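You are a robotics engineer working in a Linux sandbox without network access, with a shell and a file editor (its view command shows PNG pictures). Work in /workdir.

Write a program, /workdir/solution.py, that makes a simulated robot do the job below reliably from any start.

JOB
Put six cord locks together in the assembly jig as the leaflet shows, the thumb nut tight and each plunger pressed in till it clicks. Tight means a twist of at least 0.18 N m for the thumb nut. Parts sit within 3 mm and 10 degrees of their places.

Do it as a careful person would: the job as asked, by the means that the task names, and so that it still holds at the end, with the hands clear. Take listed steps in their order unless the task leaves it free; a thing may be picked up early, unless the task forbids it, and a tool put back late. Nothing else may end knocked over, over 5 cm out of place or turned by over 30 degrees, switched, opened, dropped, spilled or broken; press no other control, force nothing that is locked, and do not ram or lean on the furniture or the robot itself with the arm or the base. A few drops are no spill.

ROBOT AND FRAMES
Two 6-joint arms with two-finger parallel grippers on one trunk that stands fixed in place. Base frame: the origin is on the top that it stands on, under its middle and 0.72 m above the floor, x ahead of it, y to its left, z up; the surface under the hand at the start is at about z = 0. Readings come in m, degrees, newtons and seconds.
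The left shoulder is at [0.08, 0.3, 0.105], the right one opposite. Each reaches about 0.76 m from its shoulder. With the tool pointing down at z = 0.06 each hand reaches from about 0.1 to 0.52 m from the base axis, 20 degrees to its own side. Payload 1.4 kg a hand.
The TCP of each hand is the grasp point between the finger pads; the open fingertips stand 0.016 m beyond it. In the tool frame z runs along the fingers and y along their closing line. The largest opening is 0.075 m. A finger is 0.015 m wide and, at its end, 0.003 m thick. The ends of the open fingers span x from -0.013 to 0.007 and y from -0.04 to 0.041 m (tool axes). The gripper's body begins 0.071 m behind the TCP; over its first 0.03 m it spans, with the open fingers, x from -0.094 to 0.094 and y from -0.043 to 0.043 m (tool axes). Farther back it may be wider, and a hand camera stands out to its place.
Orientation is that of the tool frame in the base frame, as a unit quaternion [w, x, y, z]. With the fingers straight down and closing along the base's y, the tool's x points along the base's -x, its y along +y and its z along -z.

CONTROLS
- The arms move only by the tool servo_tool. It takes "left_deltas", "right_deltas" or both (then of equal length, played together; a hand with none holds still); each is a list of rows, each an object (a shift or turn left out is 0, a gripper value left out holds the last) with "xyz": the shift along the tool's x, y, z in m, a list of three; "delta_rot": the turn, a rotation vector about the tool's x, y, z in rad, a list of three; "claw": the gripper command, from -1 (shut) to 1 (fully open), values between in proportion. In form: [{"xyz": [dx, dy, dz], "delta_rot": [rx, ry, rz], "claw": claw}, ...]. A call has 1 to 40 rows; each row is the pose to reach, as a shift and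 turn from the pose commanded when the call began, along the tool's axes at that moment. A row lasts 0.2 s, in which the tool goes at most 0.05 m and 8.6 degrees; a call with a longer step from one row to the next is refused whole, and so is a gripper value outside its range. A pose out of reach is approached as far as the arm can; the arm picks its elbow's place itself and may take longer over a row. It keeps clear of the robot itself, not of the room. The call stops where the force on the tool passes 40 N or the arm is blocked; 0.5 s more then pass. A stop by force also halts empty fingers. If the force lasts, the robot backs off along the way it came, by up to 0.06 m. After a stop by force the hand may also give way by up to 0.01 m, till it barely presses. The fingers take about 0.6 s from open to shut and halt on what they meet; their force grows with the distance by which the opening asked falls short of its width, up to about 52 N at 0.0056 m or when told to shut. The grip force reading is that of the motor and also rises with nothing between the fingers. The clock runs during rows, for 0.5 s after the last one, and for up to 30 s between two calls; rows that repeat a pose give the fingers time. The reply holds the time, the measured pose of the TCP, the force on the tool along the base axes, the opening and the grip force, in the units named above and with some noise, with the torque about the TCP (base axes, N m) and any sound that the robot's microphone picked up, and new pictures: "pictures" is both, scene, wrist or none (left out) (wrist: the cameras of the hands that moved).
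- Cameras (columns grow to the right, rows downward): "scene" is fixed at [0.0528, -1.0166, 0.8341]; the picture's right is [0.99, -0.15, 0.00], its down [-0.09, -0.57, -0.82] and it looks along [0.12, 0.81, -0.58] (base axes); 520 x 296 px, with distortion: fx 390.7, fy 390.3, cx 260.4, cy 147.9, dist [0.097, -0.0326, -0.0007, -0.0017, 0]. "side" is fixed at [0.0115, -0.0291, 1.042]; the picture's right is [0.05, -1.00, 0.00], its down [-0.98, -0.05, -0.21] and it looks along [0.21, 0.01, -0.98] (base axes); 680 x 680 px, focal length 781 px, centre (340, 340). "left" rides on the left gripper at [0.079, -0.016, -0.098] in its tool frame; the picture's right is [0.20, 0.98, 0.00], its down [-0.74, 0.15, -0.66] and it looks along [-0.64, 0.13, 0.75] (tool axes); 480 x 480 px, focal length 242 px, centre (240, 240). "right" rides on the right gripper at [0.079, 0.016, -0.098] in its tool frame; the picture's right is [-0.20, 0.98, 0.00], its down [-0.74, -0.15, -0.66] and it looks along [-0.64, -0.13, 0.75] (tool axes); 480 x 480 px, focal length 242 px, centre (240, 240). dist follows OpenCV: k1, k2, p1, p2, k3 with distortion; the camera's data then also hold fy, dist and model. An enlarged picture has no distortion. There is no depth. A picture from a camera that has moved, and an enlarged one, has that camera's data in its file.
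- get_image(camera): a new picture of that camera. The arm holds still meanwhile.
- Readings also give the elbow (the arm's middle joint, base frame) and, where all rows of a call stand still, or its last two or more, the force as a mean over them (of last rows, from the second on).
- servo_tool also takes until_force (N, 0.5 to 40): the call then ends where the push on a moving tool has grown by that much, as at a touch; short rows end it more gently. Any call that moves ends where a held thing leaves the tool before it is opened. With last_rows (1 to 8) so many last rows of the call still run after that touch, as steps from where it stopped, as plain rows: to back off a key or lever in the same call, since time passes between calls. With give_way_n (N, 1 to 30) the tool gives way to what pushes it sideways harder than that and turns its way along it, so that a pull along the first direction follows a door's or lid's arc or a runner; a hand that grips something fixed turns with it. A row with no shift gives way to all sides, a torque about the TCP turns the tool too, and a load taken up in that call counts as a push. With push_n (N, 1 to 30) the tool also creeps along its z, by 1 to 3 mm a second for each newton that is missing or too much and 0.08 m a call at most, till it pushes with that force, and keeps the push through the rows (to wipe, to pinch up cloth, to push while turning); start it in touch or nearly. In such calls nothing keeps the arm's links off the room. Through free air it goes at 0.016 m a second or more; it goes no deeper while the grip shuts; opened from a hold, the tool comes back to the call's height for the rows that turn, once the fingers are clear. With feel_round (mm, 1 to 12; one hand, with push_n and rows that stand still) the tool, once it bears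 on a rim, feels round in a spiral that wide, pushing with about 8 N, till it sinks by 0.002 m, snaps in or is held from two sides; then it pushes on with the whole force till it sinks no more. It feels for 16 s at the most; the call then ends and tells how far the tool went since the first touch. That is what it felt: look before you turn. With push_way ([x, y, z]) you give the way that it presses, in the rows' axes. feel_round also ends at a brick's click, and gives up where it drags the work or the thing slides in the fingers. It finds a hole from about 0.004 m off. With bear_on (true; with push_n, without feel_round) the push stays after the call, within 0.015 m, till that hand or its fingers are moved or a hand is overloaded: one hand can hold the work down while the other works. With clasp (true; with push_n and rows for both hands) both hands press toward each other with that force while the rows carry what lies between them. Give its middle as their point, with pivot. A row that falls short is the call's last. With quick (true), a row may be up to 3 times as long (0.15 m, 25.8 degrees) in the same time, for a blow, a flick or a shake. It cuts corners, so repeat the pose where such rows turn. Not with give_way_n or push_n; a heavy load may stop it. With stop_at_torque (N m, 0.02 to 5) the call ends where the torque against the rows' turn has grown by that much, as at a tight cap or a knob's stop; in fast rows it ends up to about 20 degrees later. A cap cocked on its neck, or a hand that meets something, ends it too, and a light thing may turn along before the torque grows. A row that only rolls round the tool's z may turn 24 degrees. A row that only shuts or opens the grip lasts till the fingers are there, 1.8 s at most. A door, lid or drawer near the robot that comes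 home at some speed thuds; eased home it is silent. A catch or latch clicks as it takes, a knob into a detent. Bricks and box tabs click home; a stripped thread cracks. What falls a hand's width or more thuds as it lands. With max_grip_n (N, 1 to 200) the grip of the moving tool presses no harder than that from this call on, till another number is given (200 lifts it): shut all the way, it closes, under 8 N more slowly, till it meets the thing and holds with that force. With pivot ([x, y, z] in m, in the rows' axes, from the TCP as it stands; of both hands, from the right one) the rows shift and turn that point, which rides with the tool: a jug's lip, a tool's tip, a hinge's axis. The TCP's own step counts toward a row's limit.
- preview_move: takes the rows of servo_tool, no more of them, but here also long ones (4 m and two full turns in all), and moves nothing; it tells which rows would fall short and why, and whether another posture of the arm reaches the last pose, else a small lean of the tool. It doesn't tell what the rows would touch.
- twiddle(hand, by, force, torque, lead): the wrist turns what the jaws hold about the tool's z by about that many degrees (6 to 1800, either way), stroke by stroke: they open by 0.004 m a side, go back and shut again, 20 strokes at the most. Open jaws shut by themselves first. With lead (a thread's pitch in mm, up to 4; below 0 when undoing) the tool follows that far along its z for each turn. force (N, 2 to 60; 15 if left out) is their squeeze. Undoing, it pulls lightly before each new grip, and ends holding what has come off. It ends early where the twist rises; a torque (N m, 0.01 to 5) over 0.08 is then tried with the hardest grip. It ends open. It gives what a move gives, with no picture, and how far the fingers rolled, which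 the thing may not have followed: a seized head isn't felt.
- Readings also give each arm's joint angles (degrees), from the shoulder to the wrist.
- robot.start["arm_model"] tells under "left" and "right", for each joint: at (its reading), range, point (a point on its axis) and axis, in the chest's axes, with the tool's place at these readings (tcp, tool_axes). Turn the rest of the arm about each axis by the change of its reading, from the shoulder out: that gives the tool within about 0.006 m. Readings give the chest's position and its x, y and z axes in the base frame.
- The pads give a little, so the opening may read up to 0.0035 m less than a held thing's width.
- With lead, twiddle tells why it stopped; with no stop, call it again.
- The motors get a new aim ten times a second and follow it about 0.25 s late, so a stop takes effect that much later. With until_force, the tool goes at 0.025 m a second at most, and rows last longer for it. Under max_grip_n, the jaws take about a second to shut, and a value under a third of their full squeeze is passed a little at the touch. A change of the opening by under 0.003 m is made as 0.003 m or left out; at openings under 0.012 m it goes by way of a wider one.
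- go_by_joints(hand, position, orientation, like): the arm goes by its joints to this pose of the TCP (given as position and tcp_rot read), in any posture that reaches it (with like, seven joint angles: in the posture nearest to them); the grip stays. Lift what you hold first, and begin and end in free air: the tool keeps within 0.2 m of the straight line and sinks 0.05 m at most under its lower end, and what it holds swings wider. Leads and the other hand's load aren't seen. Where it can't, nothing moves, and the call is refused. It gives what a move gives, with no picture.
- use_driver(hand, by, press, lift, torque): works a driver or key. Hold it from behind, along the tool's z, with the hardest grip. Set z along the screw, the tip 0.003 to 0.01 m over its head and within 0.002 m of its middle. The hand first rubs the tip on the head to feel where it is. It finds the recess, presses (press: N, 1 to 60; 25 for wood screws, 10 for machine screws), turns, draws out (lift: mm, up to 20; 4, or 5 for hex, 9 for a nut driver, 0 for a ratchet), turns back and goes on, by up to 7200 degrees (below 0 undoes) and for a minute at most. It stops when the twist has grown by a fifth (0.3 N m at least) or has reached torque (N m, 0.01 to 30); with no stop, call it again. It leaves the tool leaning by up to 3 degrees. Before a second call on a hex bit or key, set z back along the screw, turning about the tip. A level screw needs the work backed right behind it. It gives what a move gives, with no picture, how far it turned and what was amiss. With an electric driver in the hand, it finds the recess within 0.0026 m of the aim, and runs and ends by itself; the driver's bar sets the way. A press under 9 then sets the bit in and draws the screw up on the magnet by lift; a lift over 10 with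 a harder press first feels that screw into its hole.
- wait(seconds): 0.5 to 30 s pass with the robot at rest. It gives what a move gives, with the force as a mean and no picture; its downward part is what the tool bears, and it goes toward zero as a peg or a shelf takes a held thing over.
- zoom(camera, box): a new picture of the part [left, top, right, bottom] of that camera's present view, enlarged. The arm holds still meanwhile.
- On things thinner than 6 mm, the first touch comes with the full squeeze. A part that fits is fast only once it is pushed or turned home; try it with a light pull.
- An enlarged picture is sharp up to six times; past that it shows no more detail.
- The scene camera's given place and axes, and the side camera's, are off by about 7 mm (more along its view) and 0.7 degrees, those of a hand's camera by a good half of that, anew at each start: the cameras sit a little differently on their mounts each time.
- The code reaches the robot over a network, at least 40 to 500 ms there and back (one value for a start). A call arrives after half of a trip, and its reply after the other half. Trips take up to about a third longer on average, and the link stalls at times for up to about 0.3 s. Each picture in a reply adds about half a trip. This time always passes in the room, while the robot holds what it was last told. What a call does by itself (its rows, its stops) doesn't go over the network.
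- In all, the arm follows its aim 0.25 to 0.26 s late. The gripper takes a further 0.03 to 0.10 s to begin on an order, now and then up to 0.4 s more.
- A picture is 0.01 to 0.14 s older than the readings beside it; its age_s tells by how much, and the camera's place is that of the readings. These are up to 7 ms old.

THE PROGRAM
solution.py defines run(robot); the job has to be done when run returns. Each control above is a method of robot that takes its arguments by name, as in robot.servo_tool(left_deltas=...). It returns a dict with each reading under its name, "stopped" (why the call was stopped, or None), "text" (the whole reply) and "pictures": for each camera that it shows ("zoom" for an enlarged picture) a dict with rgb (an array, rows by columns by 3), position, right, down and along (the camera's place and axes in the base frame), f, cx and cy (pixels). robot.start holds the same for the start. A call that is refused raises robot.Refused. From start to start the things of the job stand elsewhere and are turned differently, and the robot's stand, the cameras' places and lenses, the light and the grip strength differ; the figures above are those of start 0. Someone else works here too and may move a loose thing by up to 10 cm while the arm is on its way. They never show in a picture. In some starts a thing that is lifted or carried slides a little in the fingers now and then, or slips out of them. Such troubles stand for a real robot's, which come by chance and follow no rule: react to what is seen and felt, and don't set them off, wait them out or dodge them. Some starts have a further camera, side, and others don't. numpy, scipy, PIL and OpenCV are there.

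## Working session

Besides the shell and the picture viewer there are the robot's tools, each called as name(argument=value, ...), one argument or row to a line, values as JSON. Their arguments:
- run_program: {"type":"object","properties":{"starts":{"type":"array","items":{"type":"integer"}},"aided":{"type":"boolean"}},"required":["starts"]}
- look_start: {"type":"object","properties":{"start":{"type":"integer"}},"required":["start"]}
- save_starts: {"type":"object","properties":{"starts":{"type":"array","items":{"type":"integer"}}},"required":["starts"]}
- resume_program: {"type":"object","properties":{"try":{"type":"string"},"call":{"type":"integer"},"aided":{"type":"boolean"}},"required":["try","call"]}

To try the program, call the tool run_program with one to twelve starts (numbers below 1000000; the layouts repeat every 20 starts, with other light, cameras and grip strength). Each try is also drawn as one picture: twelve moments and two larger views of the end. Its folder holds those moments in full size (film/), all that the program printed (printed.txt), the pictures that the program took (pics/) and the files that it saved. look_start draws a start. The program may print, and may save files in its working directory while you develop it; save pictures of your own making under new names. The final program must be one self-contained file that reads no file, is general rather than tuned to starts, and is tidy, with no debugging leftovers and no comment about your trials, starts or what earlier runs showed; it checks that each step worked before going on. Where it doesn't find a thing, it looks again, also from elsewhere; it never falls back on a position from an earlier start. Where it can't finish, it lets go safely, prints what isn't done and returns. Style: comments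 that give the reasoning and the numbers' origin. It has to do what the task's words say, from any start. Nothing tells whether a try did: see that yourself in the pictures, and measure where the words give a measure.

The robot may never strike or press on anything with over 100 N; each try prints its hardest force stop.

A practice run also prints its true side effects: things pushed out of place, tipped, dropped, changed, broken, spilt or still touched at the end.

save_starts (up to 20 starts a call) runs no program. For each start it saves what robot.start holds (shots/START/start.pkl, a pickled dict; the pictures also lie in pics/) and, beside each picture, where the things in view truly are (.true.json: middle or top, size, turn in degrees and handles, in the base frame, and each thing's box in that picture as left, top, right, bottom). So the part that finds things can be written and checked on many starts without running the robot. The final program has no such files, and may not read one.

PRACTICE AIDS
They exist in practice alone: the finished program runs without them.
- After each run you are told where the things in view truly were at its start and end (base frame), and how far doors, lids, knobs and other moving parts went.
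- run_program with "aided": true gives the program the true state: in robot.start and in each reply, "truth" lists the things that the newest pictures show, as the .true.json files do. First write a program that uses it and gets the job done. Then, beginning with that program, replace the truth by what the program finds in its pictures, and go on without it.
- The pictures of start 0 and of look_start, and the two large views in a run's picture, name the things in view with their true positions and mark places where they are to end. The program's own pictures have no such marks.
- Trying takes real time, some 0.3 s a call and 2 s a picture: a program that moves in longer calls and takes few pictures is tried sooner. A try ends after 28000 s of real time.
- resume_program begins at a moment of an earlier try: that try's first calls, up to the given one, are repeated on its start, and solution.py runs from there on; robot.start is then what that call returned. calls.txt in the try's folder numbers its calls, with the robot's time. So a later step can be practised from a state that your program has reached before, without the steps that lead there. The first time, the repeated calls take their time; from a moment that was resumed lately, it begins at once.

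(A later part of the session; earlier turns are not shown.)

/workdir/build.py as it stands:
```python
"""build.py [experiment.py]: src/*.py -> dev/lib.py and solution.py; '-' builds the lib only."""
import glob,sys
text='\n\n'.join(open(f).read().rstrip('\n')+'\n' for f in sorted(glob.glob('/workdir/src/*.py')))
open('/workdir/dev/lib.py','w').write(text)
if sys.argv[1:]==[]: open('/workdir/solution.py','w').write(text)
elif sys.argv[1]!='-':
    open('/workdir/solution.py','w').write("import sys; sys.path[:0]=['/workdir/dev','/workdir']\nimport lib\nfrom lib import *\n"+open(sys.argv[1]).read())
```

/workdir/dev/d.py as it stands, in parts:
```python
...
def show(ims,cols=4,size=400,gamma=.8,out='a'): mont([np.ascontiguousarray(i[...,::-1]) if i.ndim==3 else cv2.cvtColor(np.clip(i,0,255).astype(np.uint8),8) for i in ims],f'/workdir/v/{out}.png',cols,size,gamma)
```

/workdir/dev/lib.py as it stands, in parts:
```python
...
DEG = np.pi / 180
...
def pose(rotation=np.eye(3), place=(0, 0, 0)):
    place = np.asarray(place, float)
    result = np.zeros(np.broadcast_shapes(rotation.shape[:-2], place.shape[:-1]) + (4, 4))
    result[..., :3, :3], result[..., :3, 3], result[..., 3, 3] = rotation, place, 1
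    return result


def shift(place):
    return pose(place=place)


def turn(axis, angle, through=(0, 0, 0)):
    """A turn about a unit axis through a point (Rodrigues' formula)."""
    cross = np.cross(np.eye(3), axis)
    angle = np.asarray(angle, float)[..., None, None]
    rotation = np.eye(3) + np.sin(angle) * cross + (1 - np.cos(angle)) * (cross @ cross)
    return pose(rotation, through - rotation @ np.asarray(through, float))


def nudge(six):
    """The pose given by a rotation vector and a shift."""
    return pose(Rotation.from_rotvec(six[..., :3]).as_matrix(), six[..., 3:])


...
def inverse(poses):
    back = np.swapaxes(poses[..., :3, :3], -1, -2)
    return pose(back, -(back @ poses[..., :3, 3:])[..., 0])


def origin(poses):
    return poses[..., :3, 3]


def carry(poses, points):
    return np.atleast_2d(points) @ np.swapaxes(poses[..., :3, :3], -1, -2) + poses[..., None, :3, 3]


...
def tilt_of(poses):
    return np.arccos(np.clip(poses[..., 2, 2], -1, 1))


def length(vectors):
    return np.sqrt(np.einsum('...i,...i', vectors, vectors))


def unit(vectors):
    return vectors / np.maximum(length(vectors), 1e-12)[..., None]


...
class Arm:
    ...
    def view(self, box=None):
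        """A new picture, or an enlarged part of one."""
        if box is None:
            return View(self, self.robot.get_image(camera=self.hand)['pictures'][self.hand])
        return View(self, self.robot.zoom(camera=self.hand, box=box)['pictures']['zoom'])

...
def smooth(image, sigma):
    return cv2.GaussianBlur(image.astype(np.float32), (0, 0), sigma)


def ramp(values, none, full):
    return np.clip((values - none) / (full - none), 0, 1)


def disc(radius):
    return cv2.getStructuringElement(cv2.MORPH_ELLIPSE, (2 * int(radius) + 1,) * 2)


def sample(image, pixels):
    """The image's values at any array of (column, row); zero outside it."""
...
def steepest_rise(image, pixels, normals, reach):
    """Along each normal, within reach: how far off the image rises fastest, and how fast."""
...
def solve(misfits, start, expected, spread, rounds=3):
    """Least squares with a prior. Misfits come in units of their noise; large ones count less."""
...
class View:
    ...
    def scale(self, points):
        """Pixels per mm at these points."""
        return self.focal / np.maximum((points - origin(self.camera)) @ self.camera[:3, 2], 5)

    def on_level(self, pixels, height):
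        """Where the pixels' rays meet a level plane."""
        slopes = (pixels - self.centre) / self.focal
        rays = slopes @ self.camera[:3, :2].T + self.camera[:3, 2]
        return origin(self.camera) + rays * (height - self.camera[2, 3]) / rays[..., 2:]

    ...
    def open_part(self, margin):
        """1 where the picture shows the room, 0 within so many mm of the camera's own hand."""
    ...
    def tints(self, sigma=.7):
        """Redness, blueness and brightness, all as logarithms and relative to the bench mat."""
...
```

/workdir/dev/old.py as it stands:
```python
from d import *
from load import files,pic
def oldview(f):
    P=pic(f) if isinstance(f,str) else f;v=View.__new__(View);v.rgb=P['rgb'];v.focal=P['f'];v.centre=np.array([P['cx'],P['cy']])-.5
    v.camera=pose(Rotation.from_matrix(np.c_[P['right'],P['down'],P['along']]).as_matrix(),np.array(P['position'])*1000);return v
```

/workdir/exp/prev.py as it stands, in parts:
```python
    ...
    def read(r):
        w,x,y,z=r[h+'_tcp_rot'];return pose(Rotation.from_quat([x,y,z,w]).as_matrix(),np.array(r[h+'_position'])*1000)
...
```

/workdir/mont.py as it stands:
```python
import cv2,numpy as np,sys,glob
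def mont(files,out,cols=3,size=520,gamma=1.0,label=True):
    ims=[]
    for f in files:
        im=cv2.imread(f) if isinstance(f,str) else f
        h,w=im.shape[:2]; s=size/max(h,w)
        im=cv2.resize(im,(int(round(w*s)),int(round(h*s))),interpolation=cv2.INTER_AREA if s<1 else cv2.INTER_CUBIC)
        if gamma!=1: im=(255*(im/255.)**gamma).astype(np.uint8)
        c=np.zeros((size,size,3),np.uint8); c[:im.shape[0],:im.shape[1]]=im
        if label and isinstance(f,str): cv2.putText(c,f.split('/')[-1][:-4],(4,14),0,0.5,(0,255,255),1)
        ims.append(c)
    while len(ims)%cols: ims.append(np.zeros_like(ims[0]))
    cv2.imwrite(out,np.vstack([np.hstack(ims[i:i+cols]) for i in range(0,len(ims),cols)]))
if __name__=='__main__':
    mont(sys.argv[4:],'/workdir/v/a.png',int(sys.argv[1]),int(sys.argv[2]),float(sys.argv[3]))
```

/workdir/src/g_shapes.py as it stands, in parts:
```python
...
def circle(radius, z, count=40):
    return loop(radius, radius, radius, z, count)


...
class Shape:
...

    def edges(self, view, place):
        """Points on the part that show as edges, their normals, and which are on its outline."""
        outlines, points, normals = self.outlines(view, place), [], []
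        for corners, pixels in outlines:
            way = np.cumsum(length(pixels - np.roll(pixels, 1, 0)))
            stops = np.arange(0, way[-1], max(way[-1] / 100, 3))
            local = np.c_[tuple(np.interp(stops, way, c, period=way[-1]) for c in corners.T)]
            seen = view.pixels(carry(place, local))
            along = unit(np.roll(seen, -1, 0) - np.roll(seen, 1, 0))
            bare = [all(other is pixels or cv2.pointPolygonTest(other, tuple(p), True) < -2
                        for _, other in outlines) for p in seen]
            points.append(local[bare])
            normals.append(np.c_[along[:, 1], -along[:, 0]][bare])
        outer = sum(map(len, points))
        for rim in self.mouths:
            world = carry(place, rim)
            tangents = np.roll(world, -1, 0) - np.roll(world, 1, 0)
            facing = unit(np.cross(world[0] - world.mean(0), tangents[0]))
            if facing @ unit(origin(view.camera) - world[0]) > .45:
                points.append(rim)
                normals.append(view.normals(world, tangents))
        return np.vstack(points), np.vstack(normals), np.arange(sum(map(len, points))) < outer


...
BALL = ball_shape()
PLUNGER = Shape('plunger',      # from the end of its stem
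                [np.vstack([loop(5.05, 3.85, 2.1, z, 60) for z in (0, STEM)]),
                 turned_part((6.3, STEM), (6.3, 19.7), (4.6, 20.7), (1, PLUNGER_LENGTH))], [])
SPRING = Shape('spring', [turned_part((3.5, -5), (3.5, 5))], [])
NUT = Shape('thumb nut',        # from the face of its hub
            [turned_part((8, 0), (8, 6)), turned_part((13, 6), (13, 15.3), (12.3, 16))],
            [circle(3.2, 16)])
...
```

```bash
cd /workdir && cat src/j_plan.py src/k_bench.py exp/insp.py dev/d.py
```

```text
# ---------------------------------------------------------------------------------------------
# Planning: ways, viewpoints, grasps
# ---------------------------------------------------------------------------------------------

NO_LOAD = np.zeros((0, 4))


def arm_room(scene, solids, arm, joints, gap, load=NO_LOAD):
    """The room that the whole arm and its load have in each posture; -99 where it is out of reach."""
    room = np.full(len(joints), -99.)
    possible = joint_room(joints) > 2 * DEG
    if possible.any():
        joints = joints[possible]
        hand = np.vstack([fingers(gap), palm(), camera_stalk(arm.side), load])
        balls = np.concatenate([moved(arm.tool_at(joints), hand), arm_balls(arm, joints)[2]], -2)
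        room[possible] = np.minimum(scene.room(balls, solids), body_room(arm, joints))
    return room


def plan_way(scene, solids, arm, goal, gap, load=NO_LOAD):
    """The lowest clear way to a posture: up by the shoulder, across, and down again.
    What is carried low doesn't bounce far if it slips."""
    start, ways = np.clip(arm.joints, LOWEST + 2.1 * DEG, HIGHEST - 2.1 * DEG), []
    enough = min(10, arm_room(scene, solids, arm, np.array([start, goal]), gap, load).min() - 1)
    drawn_in = np.r_[(start[0] + goal[0]) / 2, PARKED[1:5], (start[5] + goal[5]) / 2]
    for detour, lift in itertools.product(([], [drawn_in], [PARKED * arm.mirror]), (0, 3, 6, 10, 15, 22)):
        rise = np.eye(6)[1] * -lift * DEG
        stops = [start] + ([start + rise] + detour + [goal + rise] if lift else detour) + [goal]
        way = np.vstack([joint_steps(a, b) for a, b in zip(stops, stops[1:])])
        fine = np.linspace(way[:-1], way[1:], 4, endpoint=False).reshape(-1, 6)
        ways.append((arm_room(scene, solids, arm, fine, gap, load).min(), way))
        if ways[-1][0] >= enough:
            return way
    room, way = max(ways, key=lambda entry: entry[0])
    if room < min(enough, 2):
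        raise Trouble(f'the {arm.hand} arm has no clear way')
    return way


def sight_cost(scene, cameras, point, earlier):
    """How poor a view of a point is: far, slanting, like an earlier one, or with things between."""
    rays = origin(cameras) - point
    slant = np.arccos(unit(rays)[:, 2]) / DEG
    cost = length(rays) / 30 + np.maximum(slant - 15, 0) / 5
    for camera in earlier:
        cost += 8 * ramp(length(unit(rays) - unit(origin(camera) - point)), .4, .2)
    line = point + unit(rays)[:, None] * np.r_[0:30:3, 30:100:8][:, None]
    solids = scene.solids()
    solids = solids[beside(solids, point) > 0]
    line = np.concatenate([line, np.ones(line.shape[:-1] + (1,))], -1)
    return cost + 8 * ramp(scene.room(line, solids), 6, -2)


def plan_look(scene, arms, point, earlier):
    """The arm and posture for a close, steep and open view of a point."""
    yaw, lean, ahead, below = grid(np.arange(0, 360, 20) * DEG, np.array([0, 15, 30]) * DEG,
                                   [45, 0], [62, 85, 112])
    choices = []
    for arm in arms:
        outward = unit(np.cross(point - origin(arm.foot), Z))
        tools = (shift(point) @ turn(outward, lean) @ turn(Z, yaw) @ TOOL_DOWN
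                 @ shift(-np.c_[ahead, 0 * ahead, below]))
        joints = arm.joints_for(tools)
        cost = sight_cost(scene, tools @ arm.mount(), point, earlier) + abs(joints - arm.joints).max(1)
        choices += [(c, arm, j) for c, j in zip(cost, joints) if joint_room(j) > 3 * DEG]
    solids = scene.solids()
    for _, arm, joints in sorted(choices, key=lambda choice: choice[0]):
        if arm_room(scene, solids, arm, joints[None], WIDEST)[0] >= 10:
            return arm, joints
    raise Trouble('no hand gets a view there')
# ---------------------------------------------------------------------------------------------
# Looking round the bench
# ---------------------------------------------------------------------------------------------

# Postures of the left arm (the right one mirrors them) from which its half of the bench is seen
# from several sides. In them and between them it stays 95 mm above the bench and off the stands.
SURVEY = np.array([
    [8, -30, 38, -14, 20, -60], [-42, -10, 34, -6, 28, -74], [-4, -24, 36, -8, 26, -80],
    [-10, 22, 4, -24, 36, -90], [-42, 20, 0, -10, 42, -106], [-56, 40, -38, -6, 8, -52],
    [-74, -2, 24, -8, 10, -54], [-68, -36, 32, -14, 4, 100], [-18, -22, 38, -14, -20, 62],
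    [4, -12, 40, -44, -42, 108], [-58, -4, 22, -26, -18, 94], [-34, 38, -38, -6, -8, 110],
    [2, 24, -6, -10, -40, 88], [12, 18, -2, -14, -14, 80]]) * DEG


class Bench:
    """The two arms and what they know of the bench. One arm works while the other is parked."""

    def __init__(self, robot):
        self.robot = robot
        self.arms = [Arm(robot, hand) for hand in SIDE]
        self.calibration = Calibration(self.arms)
        self.scene = None

    def travel(self, arm, joints, gap=None, load=NO_LOAD, without=None, **options):
        for other in self.arms:
            if other is not arm:
                self.park(other)
        way = plan_way(self.scene, self.scene.solids(without), arm, joints, arm.gap, load)
        arm.follow(way, gap, **options)

    def park(self, arm):
        parked = PARKED * arm.mirror
        if abs(arm.joints - parked).max() > 4 * DEG:
            arm.follow(plan_way(self.scene, self.scene.solids(), arm, parked, arm.gap)
                       if self.scene else joint_steps(arm.joints, parked))

    def note_fingertips(self, view):
        """Takes a close-up of each open fingertip, the first time that bare mat lies behind it."""
        arm, tips = view.arm, self.calibration.tips
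        green, light = greenness(view), view.tints()[2]
        for side in (1, -1):
            mark = (TIP_MARK + Y * arm.gap / 2) * [1, side, 1]
            if not any(tip[0] is arm and tip[1][1] * side > 0 for tip in tips):
                column, row = view.pixels(carry(view.tool, mark))[0].astype(int)
                window = np.s_[row - 40:row + 40, column - 40:column + 40]
                behind = view.open_part(5)[window] > 0
                if green[window][behind].mean() > .97 and light[window][behind].std() < .12:
                    tips.append((arm, mark, tip_mark(arm.close_up(carry(arm.tool, mark)), side)))

    def survey(self):
        views = []
        for arm in self.arms:
            self.park(arm)
        for arm in self.arms:
            for joints in SURVEY * arm.mirror:
                arm.follow(joint_steps(arm.joints, joints), WIDEST, pictures='wrist')
                views.append(View(arm, arm.reply['pictures'][arm.hand]))
                self.note_fingertips(views[-1])
            arm.follow(joint_steps(arm.joints, PARKED * arm.mirror))
        return views

    def look(self, point, earlier=()):
        """A close-up of a point, from another side than the earlier cameras' if there are any."""
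        for arm in self.arms:
            camera = arm.tool @ arm.mount()
            x, y, z = carry(inverse(camera), point)[0]
            in_picture = abs(x) < .8 * z and -.8 * z < y < -.28 * z     # clear above the fingers
            if in_picture and sight_cost(self.scene, camera[None], point, earlier)[0] < 10:
                return arm.close_up(point)
        arm, joints = plan_look(self.scene, self.arms, point, earlier)
        self.travel(arm, joints, WIDEST)
        return arm.close_up(point)

    def unexplained(self, marked):
        """The middles of the marked patches (a 1 mm map) that no known thing accounts for."""
        points = map_points(1, 6)[marked]
        left = np.zeros(marked.shape, np.uint8)
        left[marked] = ((beside(self.scene.solids(), points).min(1) > 1.5) & (length(points) > 56)
                        & (self.scene.off_tall_things(points) > 4))
        _, _, stats, middles = cv2.connectedComponentsWithStats(
            cv2.morphologyEx(left, cv2.MORPH_OPEN, np.ones((3, 3))))
        return [np.r_[MAP_CORNER + middle, 6] for middle, area in zip(middles, stats[:, 4]) if area < 1500]
def run(robot):
    import pickle,time
    t0=time.time();B=Bench(robot);truth={}
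    class Spy:
        Refused=robot.Refused
        def __getattr__(s,k):
            def f(**kw):
                r=getattr(robot,k)(**kw)
                for t in r.get('truth') or []: truth[(t['name'],tuple(np.round(t['centre'],3)))]=t
                return r
            return f
    for a in B.arms: a.robot=Spy()
    C=B.calibration;C.views=V=B.survey();t1=time.time();m=C.fit();S=B.scene=Scene(C.fixtures)
    blue=top_view(V,[ramp(v.tints()[1],.3,.45)*ramp(v.tints()[0],-.15,-.3) for v in V],2,11)
    sc,*pl=best_rectangle(blue,1-blue,2,36,276);S.parts.append(Part(BAR,flat(*pl,11)))
    S.map_tall_things(V)
    marked=least_unlike_mat(V,map_points(1,4))>.085
    spots=[p for p in B.unexplained(marked) if 0<p[0]<580 and abs(p[1])<520];n=len(spots)
    spots+=list(carry(S.fixtures['ball tray'],[[0,y,10] for y in range(-90,91,36)]))+list(carry(S.jig,[[0,-150,10],[0,150,10]]))
    Zs=[];E={}
    try:
      for side in (-1,1):
        for rep in range(2):
          todo=[k for k,p in enumerate(spots) if p[1]*side>0];at=np.array([300,400*side,0])
          while todo:
            k=min(todo,key=lambda k:length(spots[k]-at));todo.remove(k);at=spots[k]
            try: v=B.look(at,E.get(k,[]))
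            except Trouble as e: print(at.round(),e);continue
            E[k]=[v.camera];Zs.append((k,at,v))
    finally:
      for a in B.arms: a.robot=None;a.reply=None
      B.robot=None;pickle.dump((B,Zs,list(truth.values())),open('i.pkl','wb'))
    print('misfit %.2f tips %d blobs %d t %.0f %.0f'%(m,len(C.tips),n,t1-t0,time.time()-t0))
import sys,pickle,glob,time; sys.path[:0]=['/workdir/dev','/workdir']
import lib
from lib import *
from mont import mont
np.set_printoptions(precision=2,suppress=True,linewidth=190)
def survey(n): return pickle.load(open(sorted(glob.glob(f'/workdir/runs/*_start{n}/d.pkl'))[-1],'rb'))
def show(ims,cols=4,size=400,gamma=.8,out='a'): mont([np.ascontiguousarray(i[...,::-1]) if i.ndim==3 else cv2.cvtColor(np.clip(i,0,255).astype(np.uint8),8) for i in ims],f'/workdir/v/{out}.png',cols,size,gamma)
```

```bash
cd /workdir && cat mont.py dev/dims.py; cat > dev/t5.py <<'E'
from d import *
B,Zs,T=pickle.load(open('/workdir/runs/015_start%s/i.pkl'%sys.argv[1],'rb'))
print(len(Zs),len(T))
first={}
for k,at,v in Zs: first.setdefault(k,(at,v))
ims=[]
for k,(at,v) in sorted(first.items()):
    im=v.rgb.copy();cv2.putText(im,'%d %d,%d'%(k,at[0],at[1]),(5,50),0,1.6,(255,255,0),4);ims.append(im)
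show(ims,9,170)
for t in T: print(t['name'],np.round(np.array(t['centre'])*1000),t.get('yaw'),t.get('tilt'))
E
cd dev && python3 t5.py 120
```

```text
import cv2,numpy as np,sys,glob
def mont(files,out,cols=3,size=520,gamma=1.0,label=True):
    ims=[]
    for f in files:
        im=cv2.imread(f) if isinstance(f,str) else f
        h,w=im.shape[:2]; s=size/max(h,w)
        im=cv2.resize(im,(int(round(w*s)),int(round(h*s))),interpolation=cv2.INTER_AREA if s<1 else cv2.INTER_CUBIC)
        if gamma!=1: im=(255*(im/255.)**gamma).astype(np.uint8)
        c=np.zeros((size,size,3),np.uint8); c[:im.shape[0],:im.shape[1]]=im
        if label and isinstance(f,str): cv2.putText(c,f.split('/')[-1][:-4],(4,14),0,0.5,(0,255,255),1)
        ims.append(c)
    while len(ims)%cols: ims.append(np.zeros_like(ims[0]))
    cv2.imwrite(out,np.vstack([np.hstack(ims[i:i+cols]) for i in range(0,len(ims),cols)]))
if __name__=='__main__':
    mont(sys.argv[4:],'/workdir/v/a.png',int(sys.argv[1]),int(sys.argv[2]),float(sys.argv[3]))
from old import *
def ball(p):
    fl,bot,cr,top,sx,sy,sc,hr,hz=p
    sph=turned_part(*[(11*np.cos(a),11*np.sin(a)) for a in np.linspace(-np.arcsin(bot/11),.9,24)]);sph[:,1]=np.clip(sph[:,1],-fl,fl)
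    return Shape('ball',[sph,turned_part((cr,8.4),(cr,top))],[loop(sx,sy,sc,top)]+cross_holes(hr,fl,hz))
def plunger(p):
    sx,sy,sc,sl,z1,r2,hr,hz,L=p
    return Shape('plunger',[np.vstack([loop(sx,sy,sc,z,80) for z in (0,sl)]),turned_part((6.5,sl),(6.5,z1),(r2,z1+1),(2.5,L-.2),(.1,L))],[])
def meas(v,S,T,reach):
    P,N,outer=S.edges(v,T);px=v.pixels(carry(T,P));r,b,l=v.tints(1)
    o1,s1=steepest_rise(.5*l-b,px,N,reach);o2,s2=steepest_rise(np.exp(l)*3,px,N,reach);o=np.where(outer,o1,o2);s=np.where(outer,s1,s2);k=s>.025
    return P[k],(px+o[:,None]*N)[k],N[k],o[k],outer[k]
def fit(v,S,T,reaches=(20,12,8,5,3,3)):
    for reach in reaches:
        P,seen,N,o,_=meas(v,S,T,reach)
        T=T@nudge(solve(lambda x:((v.pixels(carry(T@nudge(x),P))-seen)*N).sum(1)/(reach/6),np.zeros(6),np.zeros(6),np.r_[[.1]*3,[5]*3]))
    return T
def cost(v,S,T):
    P,N,outer=S.edges(v,T);return
def draw(v,S,T):
    P,N,o=S.edges(v,T);px=v.pixels(carry(T,P));im=cv2.resize((255*(v.rgb/255)**.6).astype(np.uint8),None,fx=2,fy=2)
    for p in px: cv2.circle(im,tuple(((p*2+.5)*16).astype(int)),16,(255,60,0),-1,16,4)
    return cv2.getRectSubPix(im,(600,600),tuple(px.mean(0)*2))
if __name__=='__main__':
  ims=[]
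  for make,p,ks,rests in ((ball,[9,10,7,10.5,5,4,1.5,3,0],(4,9,18,23),[shift([0,0,10]),shift([0,0,9])@turn(X,90*DEG)]),(plunger,[4.8,3.8,1.5,13,19,5.3,3,4,21],(14,37),[shift([0,0,6])@turn(Y,85*DEG)@shift([0,0,-11])])):
    V=[oldview(f'/workdir/runs/011_start1000/pics/{k:03d}_zoom.png') for k in ks];p=np.array(p,float);S=make(p);Ts=[]
    for v in V:
        r,b,l=v.tints(2);n,lab,st,c=cv2.connectedComponentsWithStats(((b>.12)&(l<-.3)).astype(np.uint8));c=v.on_level(c[1+st[1:,4].argmax()],8)
        H=[fit(v,S,flat(c[0],c[1],y)@R,(10,5)) for R in rests for y in np.arange(0,360 if make is plunger or R[2,2]<.5 else 180,20)*DEG]
        Ts.append(fit(v,S,max(H,key=lambda T:(abs(meas(v,S,T,3)[3])<1.5).sum()/len(S.edges(v,T)[0]))))
    for it in range(4):
        S=make(p);M=[meas(v,S,T,6-it) for v,T in zip(V,Ts)]
        def f(x):
            S=make(p+x[:9]);o=[]
            for i,(v,T,(P,seen,N,_,outer)) in enumerate(zip(V,Ts,M)):
                T=T@nudge(x[9+6*i:15+6*i]);d=[]
                polys=[o_[1] for o_ in S.outlines(v,T)];rims=[v.pixels(carry(T,m)).astype('f') for m in S.mouths if np.cross(*(carry(T,m[[0,5]])-carry(T,m.mean(0))))@(origin(v.camera)-origin(T))>0]
                o+=[max(cv2.pointPolygonTest(q,tuple(s),True) for q in (polys if k else rims)) for s,k in zip(seen,outer)]
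            return np.array(o)/.5
        z=np.zeros(9+6*len(V));x=solve(lambda x:f(x*30)/30 if 0 else f(x),z,z,np.r_[[3]*9,([1]*3+[30]*3)*len(V)]);p=p+x[:9];Ts=[T@nudge(x[9+6*i:15+6*i]) for i,T in enumerate(Ts)]
    print(p,np.median(abs(f(z)))*.5,[(origin(T).round(1),(tilt_of(T)/DEG).round(1)) for T in Ts]);ims+=[draw(v,make(p),T) for v,T in zip(V,Ts)]
  show(ims,3,500,1)
82 16
keeper bar [390.  98.   6.] -90.0 0
cord lock ball [442.  92.  10.] -42.0 0
small spring [445.  21.   5.] -56.0 0
cord lock ball [205. 182.  10.] 73.0 0
small spring [330. 102.  10.] -83.0 0
cord lock ball [233. 309.  10.] 35.0 0
small spring [ 467. -262.    5.] -94.0 0
cord lock ball [191. 134.   9.] 77.0 90
small spring [154.  41.   5.] -142.0 0
cord lock ball [337. -31.  10.] -153.0 0
small spring [ 172. -201.    5.] -19.0 0
cord lock ball [ 394. -177.   10.] -115.0 0
small spring [ 255. -165.    5.] 121.0 0
thumb nut [ 242. -210.    8.] 103.0 0
loose plunger [148. 219.   6.] -16.0 84
loose plunger [264. -24.   6.] 167.0 84
```

View /workdir/v/a.png

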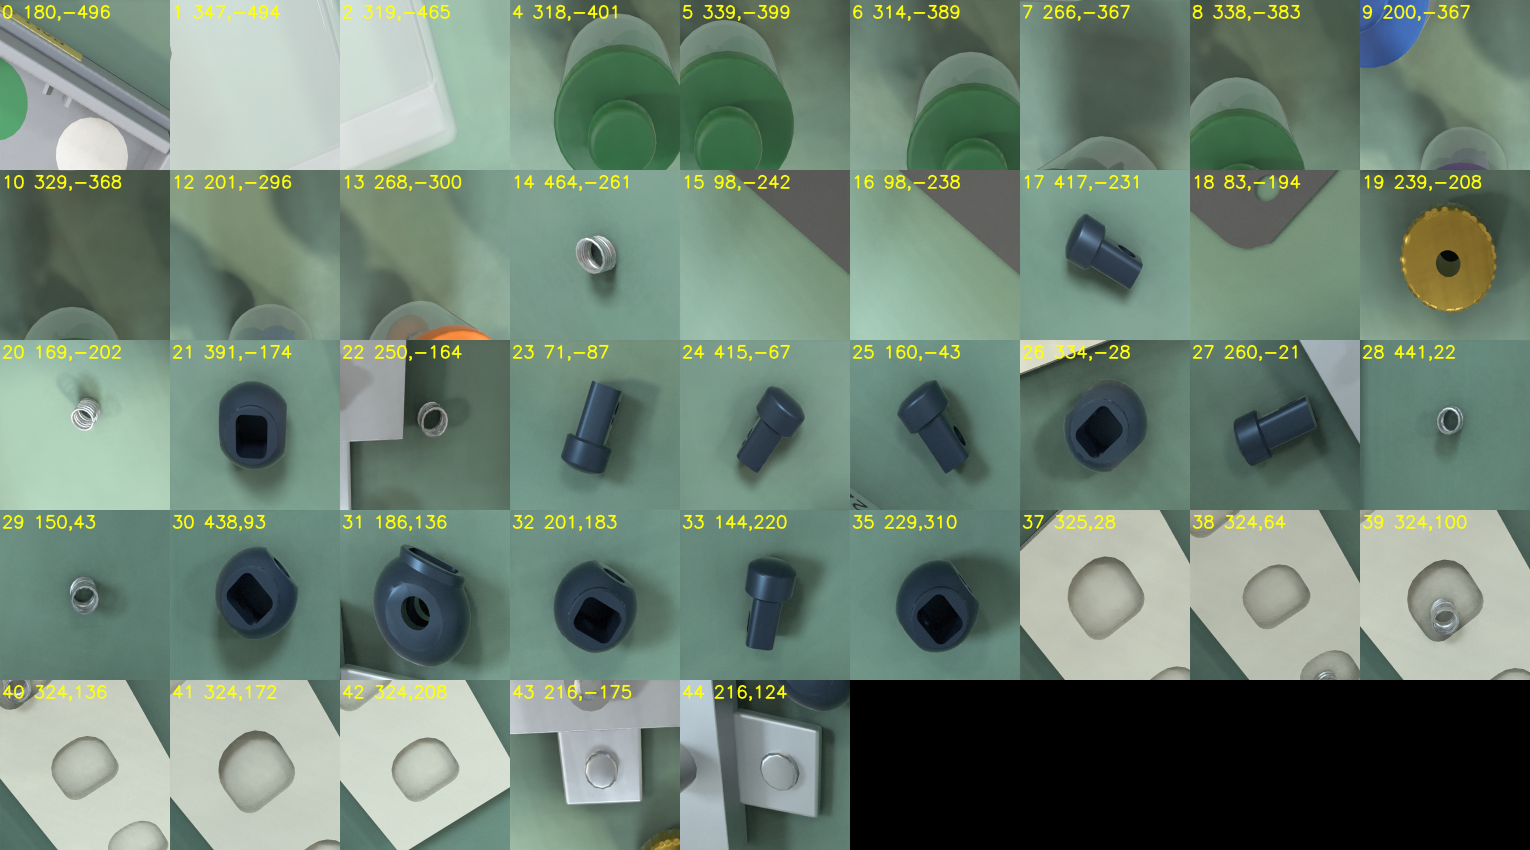

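View /workdir/start0/pics/000_side.png

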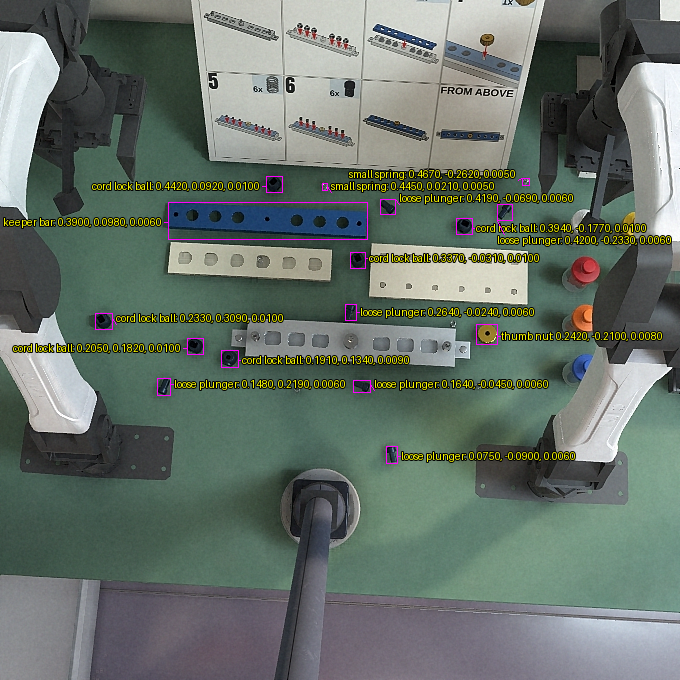

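```bash
cd /workdir && cat > dev/t5.py <<'E'
from d import *
ims=[]
for s,ks in (('120',(14,20,22,39,43,31,26,17)),('136',None)):
    B,Zs,T=pickle.load(open('/workdir/runs/015_start%s/i.pkl'%s,'rb'))
    first={}
    for k,at,v in Zs: first.setdefault(k,(at,v))
    if ks is None:
        ks=[]
        for t in T:
            c=np.array(t['centre'])*1000;k=min(first,key=lambda k:length(first[k][0]-c))
            if 'spring' in t['name'] or t.get('tilt',0)>20: ks.append(k)
        ks=ks[:8]
    rows=[[],[],[]]
    for k in ks:
        at,v=first[k];r,b,l=v.tints(1.5);sc=v.scale(at)
        body=ramp(b,.08,.2)*ramp(l,-.1,-.4);dark=ramp(l,-1.3,-1.8)
        L=v.tints(.1*sc)[2];w=abs(L-smooth(L,.35*sc))
        rows[0].append(v.rgb);rows[1].append((np.dstack([dark,0*dark,body])*255).astype('u1'));rows[2].append(w*2000)
    ims+=sum(rows,[])
show(ims,8,180)
E
cd dev && python3 t5.py
```

```text
(no output)
```

View /workdir/v/a.png

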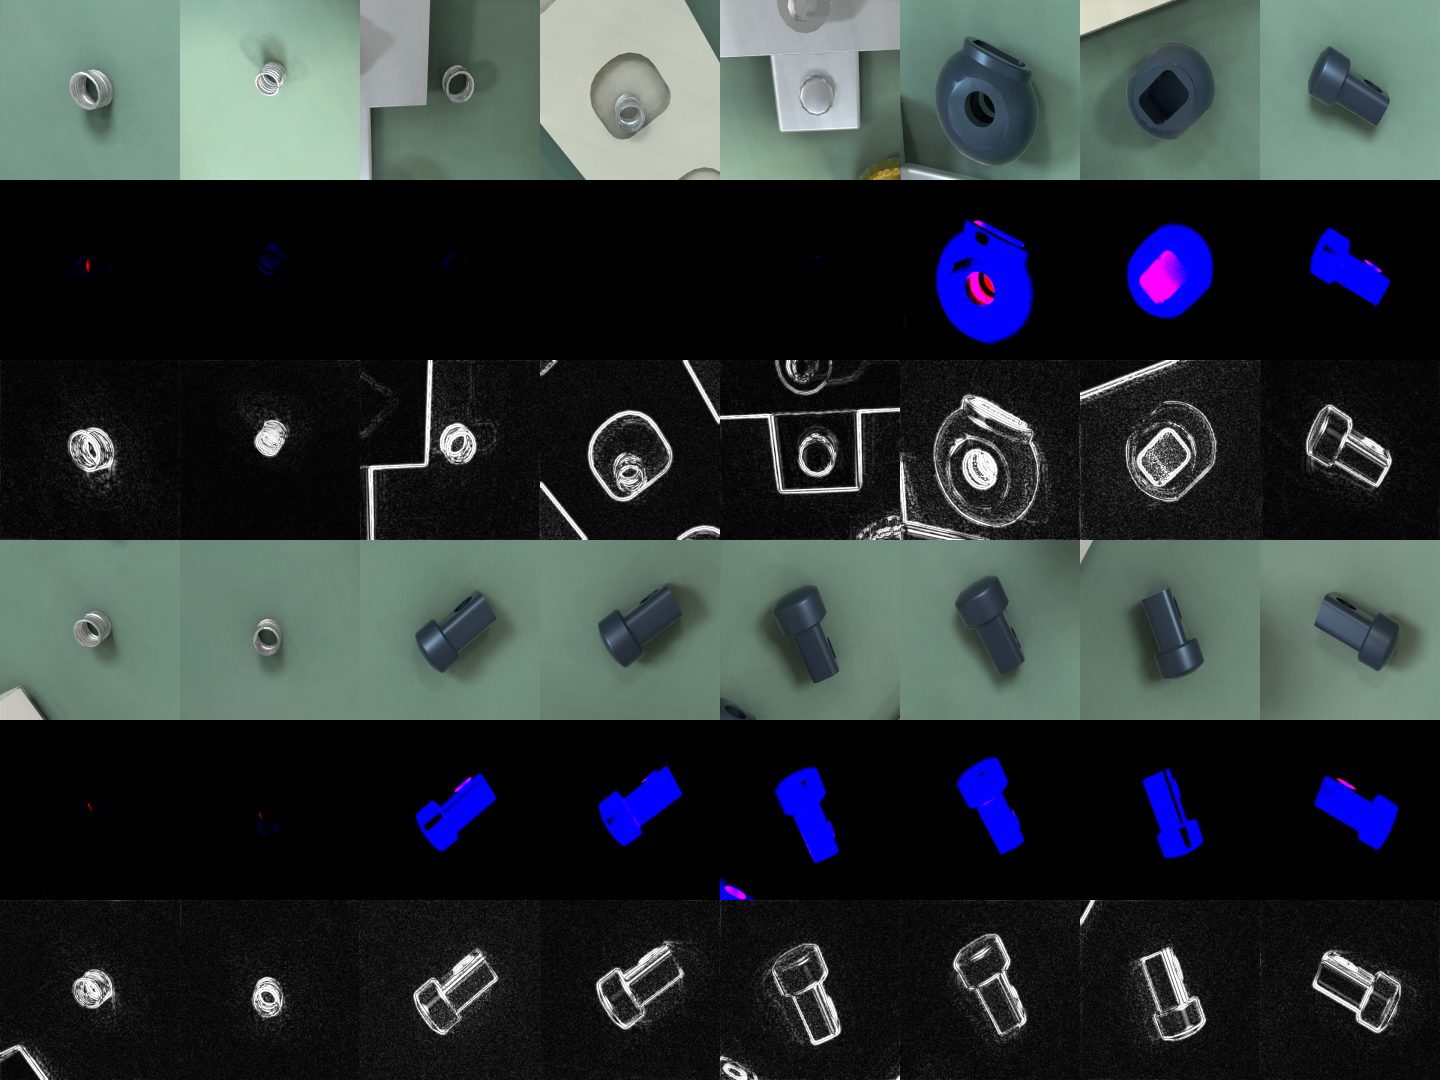

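```bash
cd /workdir && cat > src/h_parts.py <<'E'
# ---------------------------------------------------------------------------------------------
# Telling parts apart in a close-up, and finding how they lie
# ---------------------------------------------------------------------------------------------

SHRINK = 3      # silhouettes are compared at a third of the picture's size


def orientations(yaw_step, yaw_range, *rests):
    yaws = turn(Z, np.arange(0, yaw_range, yaw_step) * DEG)
    return [yaw @ turn(Y, tilt * DEG) @ turn(Z, spin * DEG) for tilt, spin in rests for yaw in yaws]


# The ways in which each part can lie, as tilt and spin about its own axis. A ball stops anywhere.
WAYS_TO_LIE = {
    BALL: orientations(15, 180, (0, 0), (180, 0))
    + orientations(24, 360, *itertools.product((60, 90, 120, 150), (0, 45, 90, 135))),
    PLUNGER: orientations(12, 360, (84, 0), (79, 90)) + orientations(20, 180, (0, 0), (180, 0)),
    SPRING: orientations(1, 1, (0, 0)) + orientations(6, 180, (90, 0)),
    NUT: orientations(1, 1, (0, 0), (180, 0)) + orientations(15, 360, (50, 0), (90, 0))}


def colour_cue(view, shape, point):
    """Near 1 where the picture looks like this kind of part."""
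    red, blue, light = view.tints(1.5)
    navy = ramp(blue - np.maximum(red, 0) / 2, .08, .18) * ramp(blue - red, .85, .7)
    brass = ramp(red - blue, .5, .7)
    if shape is SPRING:     # steel takes any colour, but its wire makes a fine pattern
        scale = view.scale(point)
        sharp = view.tints(.12 * scale)[2]
        pattern = smooth(np.minimum(abs(sharp - smooth(sharp, .3 * scale)), .06), .22 * scale)
        return ramp(pattern, .015, .03) * (1 - brass) * ramp(smooth(red - blue / 3, .3 * scale), .02, .08)
    return brass if shape is NUT else np.maximum(navy, ramp(light, -1.3, -1.8))


def stencil(view, shape, place):
    """A part's silhouette, the band around it and its dark holes, with the corner of their box."""
    outlines = [pixels for _, pixels in shape.outlines(view, place)]
    band = int(1.5 * view.scale(origin(place)) / SHRINK + .5)
    corner = np.floor(np.vstack(outlines).min(0) / SHRINK) - band
    size = (np.ceil(np.vstack(outlines).max(0) / SHRINK) + band + 1 - corner).astype(int)
    layers = []
    for polygons in (outlines, [view.pixels(carry(place, rim)) for rim in shape.open_mouths(view, place)]):
        layer = np.zeros(size[::-1] * SHRINK, np.uint8)
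        for polygon in polygons:
            cv2.fillConvexPoly(layer, (polygon - corner * SHRINK).round().astype(np.int32), 255)
        layers.append(cv2.resize(layer, size, interpolation=cv2.INTER_AREA) / np.float32(255))
    body, holes = layers
    return body, cv2.dilate(body, disc(band)) - body, holes, corner


def match(view, shape, places, reach):
    """Slides each pose's silhouette over the picture, by so many mm at most.
    Returns (score, pose), best first; a perfect match scores 1."""
    point = carry(places[0], shape.middle)[0]
    cue, light, clear = colour_cue(view, shape, point), view.tints(1.5)[2], view.open_part(.3) > 0
    own = light[(cue > .5) & clear]
    dark = ramp(light - np.percentile(own, 60), -.4, -.9) if own.size else 0 * cue
    pad = 60
    cue, dark = (np.pad(cv2.resize(np.where(clear, image, unknown).astype(np.float32), None, fx=1 / SHRINK,
                                   fy=1 / SHRINK, interpolation=cv2.INTER_AREA), pad, constant_values=unknown)
                 for image, unknown in ((cue, .4), (dark, .1)))
    found = []
    for place in places:
        body, band, holes, corner = stencil(view, shape, place)
        scores = cv2.matchTemplate(cue, body / body.sum() - .7 * band / band.sum(), cv2.TM_CCORR)
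        if shape is BALL:
            scores += (cv2.matchTemplate(dark, 2 * holes - body, cv2.TM_CCORR) - holes.sum()) / body.sum()
        slides = (np.indices(scores.shape)[::-1].transpose(1, 2, 0) - pad - corner) * SHRINK
        scores[length(slides) > reach * view.scale(point)] = -1
        best = np.unravel_index(scores.argmax(), scores.shape)
        middle = carry(place, shape.middle)[0]
        slid = view.on_level(view.pixels(middle) + slides[best], middle[2])
        found.append((scores[best], shift(slid - middle) @ place))
    return sorted(found, key=lambda entry: -entry[0])


def refine(view, shape, place, spread, axes=np.eye(3), reach=1.2):
    """Moves a pose till the part's edges lie on the picture's. The spread tells how far it may
    turn (degrees) and shift about the axes. Returns the share of edges that fit, and the pose."""
    pivot = pose(axes, carry(place, shape.middle)[0])
    local, scale = inverse(pivot) @ place, view.scale(origin(pivot))
    red, blue, light = view.tints(1)
    outside = blue - red if shape is NUT else np.hypot(red, blue - .4) + light / 2
    clear, change = view.open_part(.8), np.zeros(6)
    for reach in np.geomspace(reach, .3, 5) * scale:
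        points, normals, outer = shape.edges(view, place)
        pixels = view.pixels(carry(place, points))
        offsets, rise = np.where(outer, steepest_rise(outside, pixels, normals, reach),
                                 steepest_rise(3 * np.exp(light), pixels, normals, reach))
        seen, shown = pixels + offsets[:, None] * normals, sample(clear, pixels) == 1
        good = shown & (rise > .02)

        def misfits(six):
            pixels = view.pixels(carry(pivot @ nudge(six) @ local, points))
            return ((pixels - seen) * normals).sum(1)[good] / (reach / 3)

        change = solve(misfits, change, np.zeros(6), np.multiply(spread, [DEG, DEG, DEG, 1, 1, 1]))
        place = pivot @ nudge(change) @ local
    return (abs(misfits(change)) < 2).sum() / max(shown.sum(), 30), place
E
python3 - <<'E'
import re
p='/workdir/src/g_shapes.py';s=open(p).read()
s=s.replace('''    def edges(self, view, place):''','''    def open_mouths(self, view, place):
        eye = carry(inverse(place), origin(view.camera))[0]
        return [rim for rim in self.mouths
                if unit(np.cross(rim[0] - rim.mean(0), rim[1] - rim[0])) @ unit(eye - rim[0]) > .3]

    def edges(self, view, place):''')
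s=s.replace('''        for rim in self.mouths:
            world = carry(place, rim)
            tangents = np.roll(world, -1, 0) - np.roll(world, 1, 0)
            facing = unit(np.cross(world[0] - world.mean(0), tangents[0]))
            if facing @ unit(origin(view.camera) - world[0]) > .45:
                points.append(rim)
                normals.append(view.normals(world, tangents))
''','''        for rim in self.open_mouths(view, place):
            world = carry(place, rim)
            points.append(rim)
            normals.append(view.normals(world, np.roll(world, -1, 0) - np.roll(world, 1, 0)))
''')
open(p,'w').write(s)
E
python3 build.py - ; cat >> dev/d.py <<'E'
def draw(v,S,T,txt='',crop=300):
    im=v.rgb.copy()
    if S is None: c=(240,240)
    else:
        P,N,o=S.edges(v,T);px=v.pixels(carry(T,P));c=tuple(px.mean(0))
        for p in px: cv2.circle(im,tuple((p*16).astype(int)),14,(255,60,0),-1,16,4)
    im=cv2.getRectSubPix(im,(crop,crop),c);cv2.putText(im,txt,(3,24),0,.8,(255,255,0),2);return im
E
cat > dev/t6.py <<'E'
from d import *
def lying(S,at,floor=0):
    R=np.array(WAYS_TO_LIE[S]);m=carry(R,S.middle)[:,0];low=carry(R,S.points)[...,2].min(1)
    return shift(np.c_[at[:2]-m[:,:2],floor-low])@R
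ims=[]
for s in ('120','136'):
    B,Zs,T=pickle.load(open('/workdir/runs/015_start%s/i.pkl'%s,'rb'));out={}
    for k,at,v in Zs:
        t0=time.time();res=[]
        for S in WAYS_TO_LIE:
            if colour_cue(v,S,at).sum()/v.scale(at)**2<(25 if S is SPRING else 250 if S is BALL else 90): continue
            f=match(v,S,lying(S,at),14);res.append((f[0][0],S,f))
        res.sort(key=lambda e:-e[0]);txt=' '.join('%s%.2f'%(S.name[0],sc) for sc,S,f in res if sc>.35)
        if res and res[0][0]>.5:
            sc,S,f=res[0];q,P=0,f[0][1]
            if S is not SPRING: q,P=max((refine(v,S,P,[10,10,20,5,5,.01] if S is BALL else [.1,.1,20,5,5,.01]) for _,P in f[:4]),key=lambda e:e[0])
            txt+=' q%.2f %s t%d y%d'%(q,carry(P,S.middle)[0,:2].round(1),tilt_of(P)/DEG,np.arctan2(P[1,1],P[0,1])/DEG%180)
            if S is SPRING or q<.85: ims.append(draw(v,S,P,'%d %.2f %.2f'%(k,sc,q)))
        if txt: out.setdefault(k,[]).append(txt)
    for k in sorted(out): print(k,' | '.join(out[k]))
show(ims,9,170)
E
cd dev && time python3 t6.py
```

```text
0 s0.36
14 s0.79 q0.00 [ 464.8 -260.8] t0 y90 | s0.83 q0.00 [ 464.8 -260.8] t0 y90
17 p0.87 q0.81 [ 417.8 -231.3] t84 y56 | p0.84 q0.60 [ 418.  -231.5] t84 y55
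19 t0.89 q0.43 [ 239.7 -208.4] t0 y82 | t0.89 q0.67 [ 239.3 -207.9] t0 y85
20 s0.84 q0.00 [ 169.3 -199.8] t0 y90 | s0.57 q0.00 [ 168.7 -198.6] t0 y90
21 b0.86 p0.60 q0.83 [ 391.8 -175. ] t0 y155 | b0.80 p0.62 q0.71 [ 392.  -173.6] t1 y156
22 s0.63 q0.00 [ 252.7 -163.2] t0 y90 | s0.83 q0.00 [ 252.2 -162.5] t0 y90
23 p0.89 q0.78 [ 72.1 -88.2] t84 y105 | p0.87 q0.95 [ 71.2 -87.7] t84 y105
24 p0.86 q0.71 [414.7 -66.1] t84 y140 | p0.84 b0.37 q0.67 [412.8 -68.7] t84 y141
25 p0.87 q0.85 [160.8 -43.5] t84 y160 | p0.87 q0.82 [160.9 -43.6] t84 y159
26 b0.88 p0.63 q0.76 [334.3 -28.9] t0 y116 | b0.82 p0.62 q0.59 [331.9 -30.9] t2 y117
27 p0.87 q0.71 [260.4 -22.2] t83 y77 | p0.87 q0.80 [261.2 -22.2] t84 y76
28 s0.60 q0.00 [440.8  21.4] t0 y90 | s0.71 q0.00 [440.4  20.8] t0 y90
29 s0.69 q0.00 [150.1  42.1] t0 y90 | s0.78 q0.00 [149.2  42. ] t0 y90
30 b0.87 p0.63 q0.59 [438.1  92.5] t2 y48 | b0.81 p0.66 q0.57 [438.1  92.5] t0 y47
31 b0.78 p0.57 q0.64 [188.7 137. ] t166 y66 | b0.82 p0.61 q0.77 [186.9 135.5] t87 y173
32 b0.82 p0.64 q0.75 [202.6 183.9] t0 y161 | b0.86 p0.60 q0.88 [201.7 182.9] t0 y162
33 p0.83 q0.69 [145.8 220.2] t84 y74 | p0.82 q0.67 [144.6 219.4] t84 y74
35 b0.85 p0.62 q0.76 [230.8 310.4] t0 y123 | b0.81 p0.64 q0.75 [229.9 312.8] t0 y124
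39 s0.69 q0.00 [328.8 106.6] t90 y174 | s0.62 q0.00 [326.4 103.6] t90 y168
43 s0.35
44 s0.37
5 s0.46
10 p0.84 q0.69 [ 479.8 -230.4] t84 y25 | p0.84 q0.68 [ 478.8 -230.1] t83 y26
11 p0.86 q0.64 [ 234.5 -219.9] t84 y161 | p0.85 q0.67 [ 234.6 -220. ] t84 y162
12 s0.68 q0.00 [ 308.6 -204.7] t0 y90 | s0.68 q0.00 [ 308.6 -204.6] t0 y90
13 s0.84 q0.00 [ 496.6 -198. ] t0 y90 | s0.72 q0.00 [ 496.8 -196.6] t0 y90
14 t0.90 q0.46 [ 153.7 -174.2] t0 y93 | t0.92 q0.66 [ 152.8 -175. ] t0 y87
15 s0.70 q0.00 [ 447.3 -183.6] t0 y90 | s0.80 q0.00 [ 443.8 -184.1] t0 y90
16 s0.71 q0.00 [ 212.8 -155.2] t0 y90 | s0.69 q0.00 [ 211.4 -156.7] t0 y90
17 s0.77 q0.00 [ 212.7 -155.2] t0 y90 | s0.68 q0.00 [ 211.2 -156.7] t0 y90
18 p0.82 q0.55 [499.1 -96.5] t83 y58 | p0.84 q0.50 [499.1 -96.3] t84 y59
19 p0.82 q0.70 [447.  -75.4] t84 y61 | p0.82 q0.58 [446.3 -74.5] t83 y61
20 s0.62 q0.00 [314.  -66.4] t0 y90 | s0.91 q0.00 [314.1 -66. ] t0 y90
21 p0.91 q0.84 [199.9 -44.8] t84 y41
22 b0.80 p0.65 q0.60 [450.9 -38.9] t0 y99 | b0.88 p0.63 q0.62 [450.3 -38.4] t1 y99
23 b0.84 p0.64 q0.57 [344.3  16.9] t1 y65 | b0.79 p0.66 q0.68 [343.2  15.8] t0 y66
24 b0.89 p0.63 q0.87 [158.4  46.5] t0 y0 | b0.88 p0.62 q0.89 [157.   45.3] t0 y0
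25 b0.85 p0.64 q0.66 [226.1  73.7] t2 y109 | b0.84 p0.61 q0.76 [225.1  72.4] t1 y108
27 s0.36
28 s0.38
29 b0.80 p0.65 q0.47 [313.8 205.2] t2 y23 | b0.82 p0.62 q0.66 [313.4 204.4] t1 y22
31 p0.87 q0.73 [263.3 276.9] t84 y69 | p0.86 q0.71 [263.3 277.2] t84 y69
32 b0.83 p0.65 q0.61 [415.5 318.1] t1 y49 | b0.82 p0.64 q0.59 [415.5 317.9] t1 y49
39 s0.36 | s0.39
40 s0.40
real	0m48.172s
user	0m44.152s
sys	0m4.135s
```

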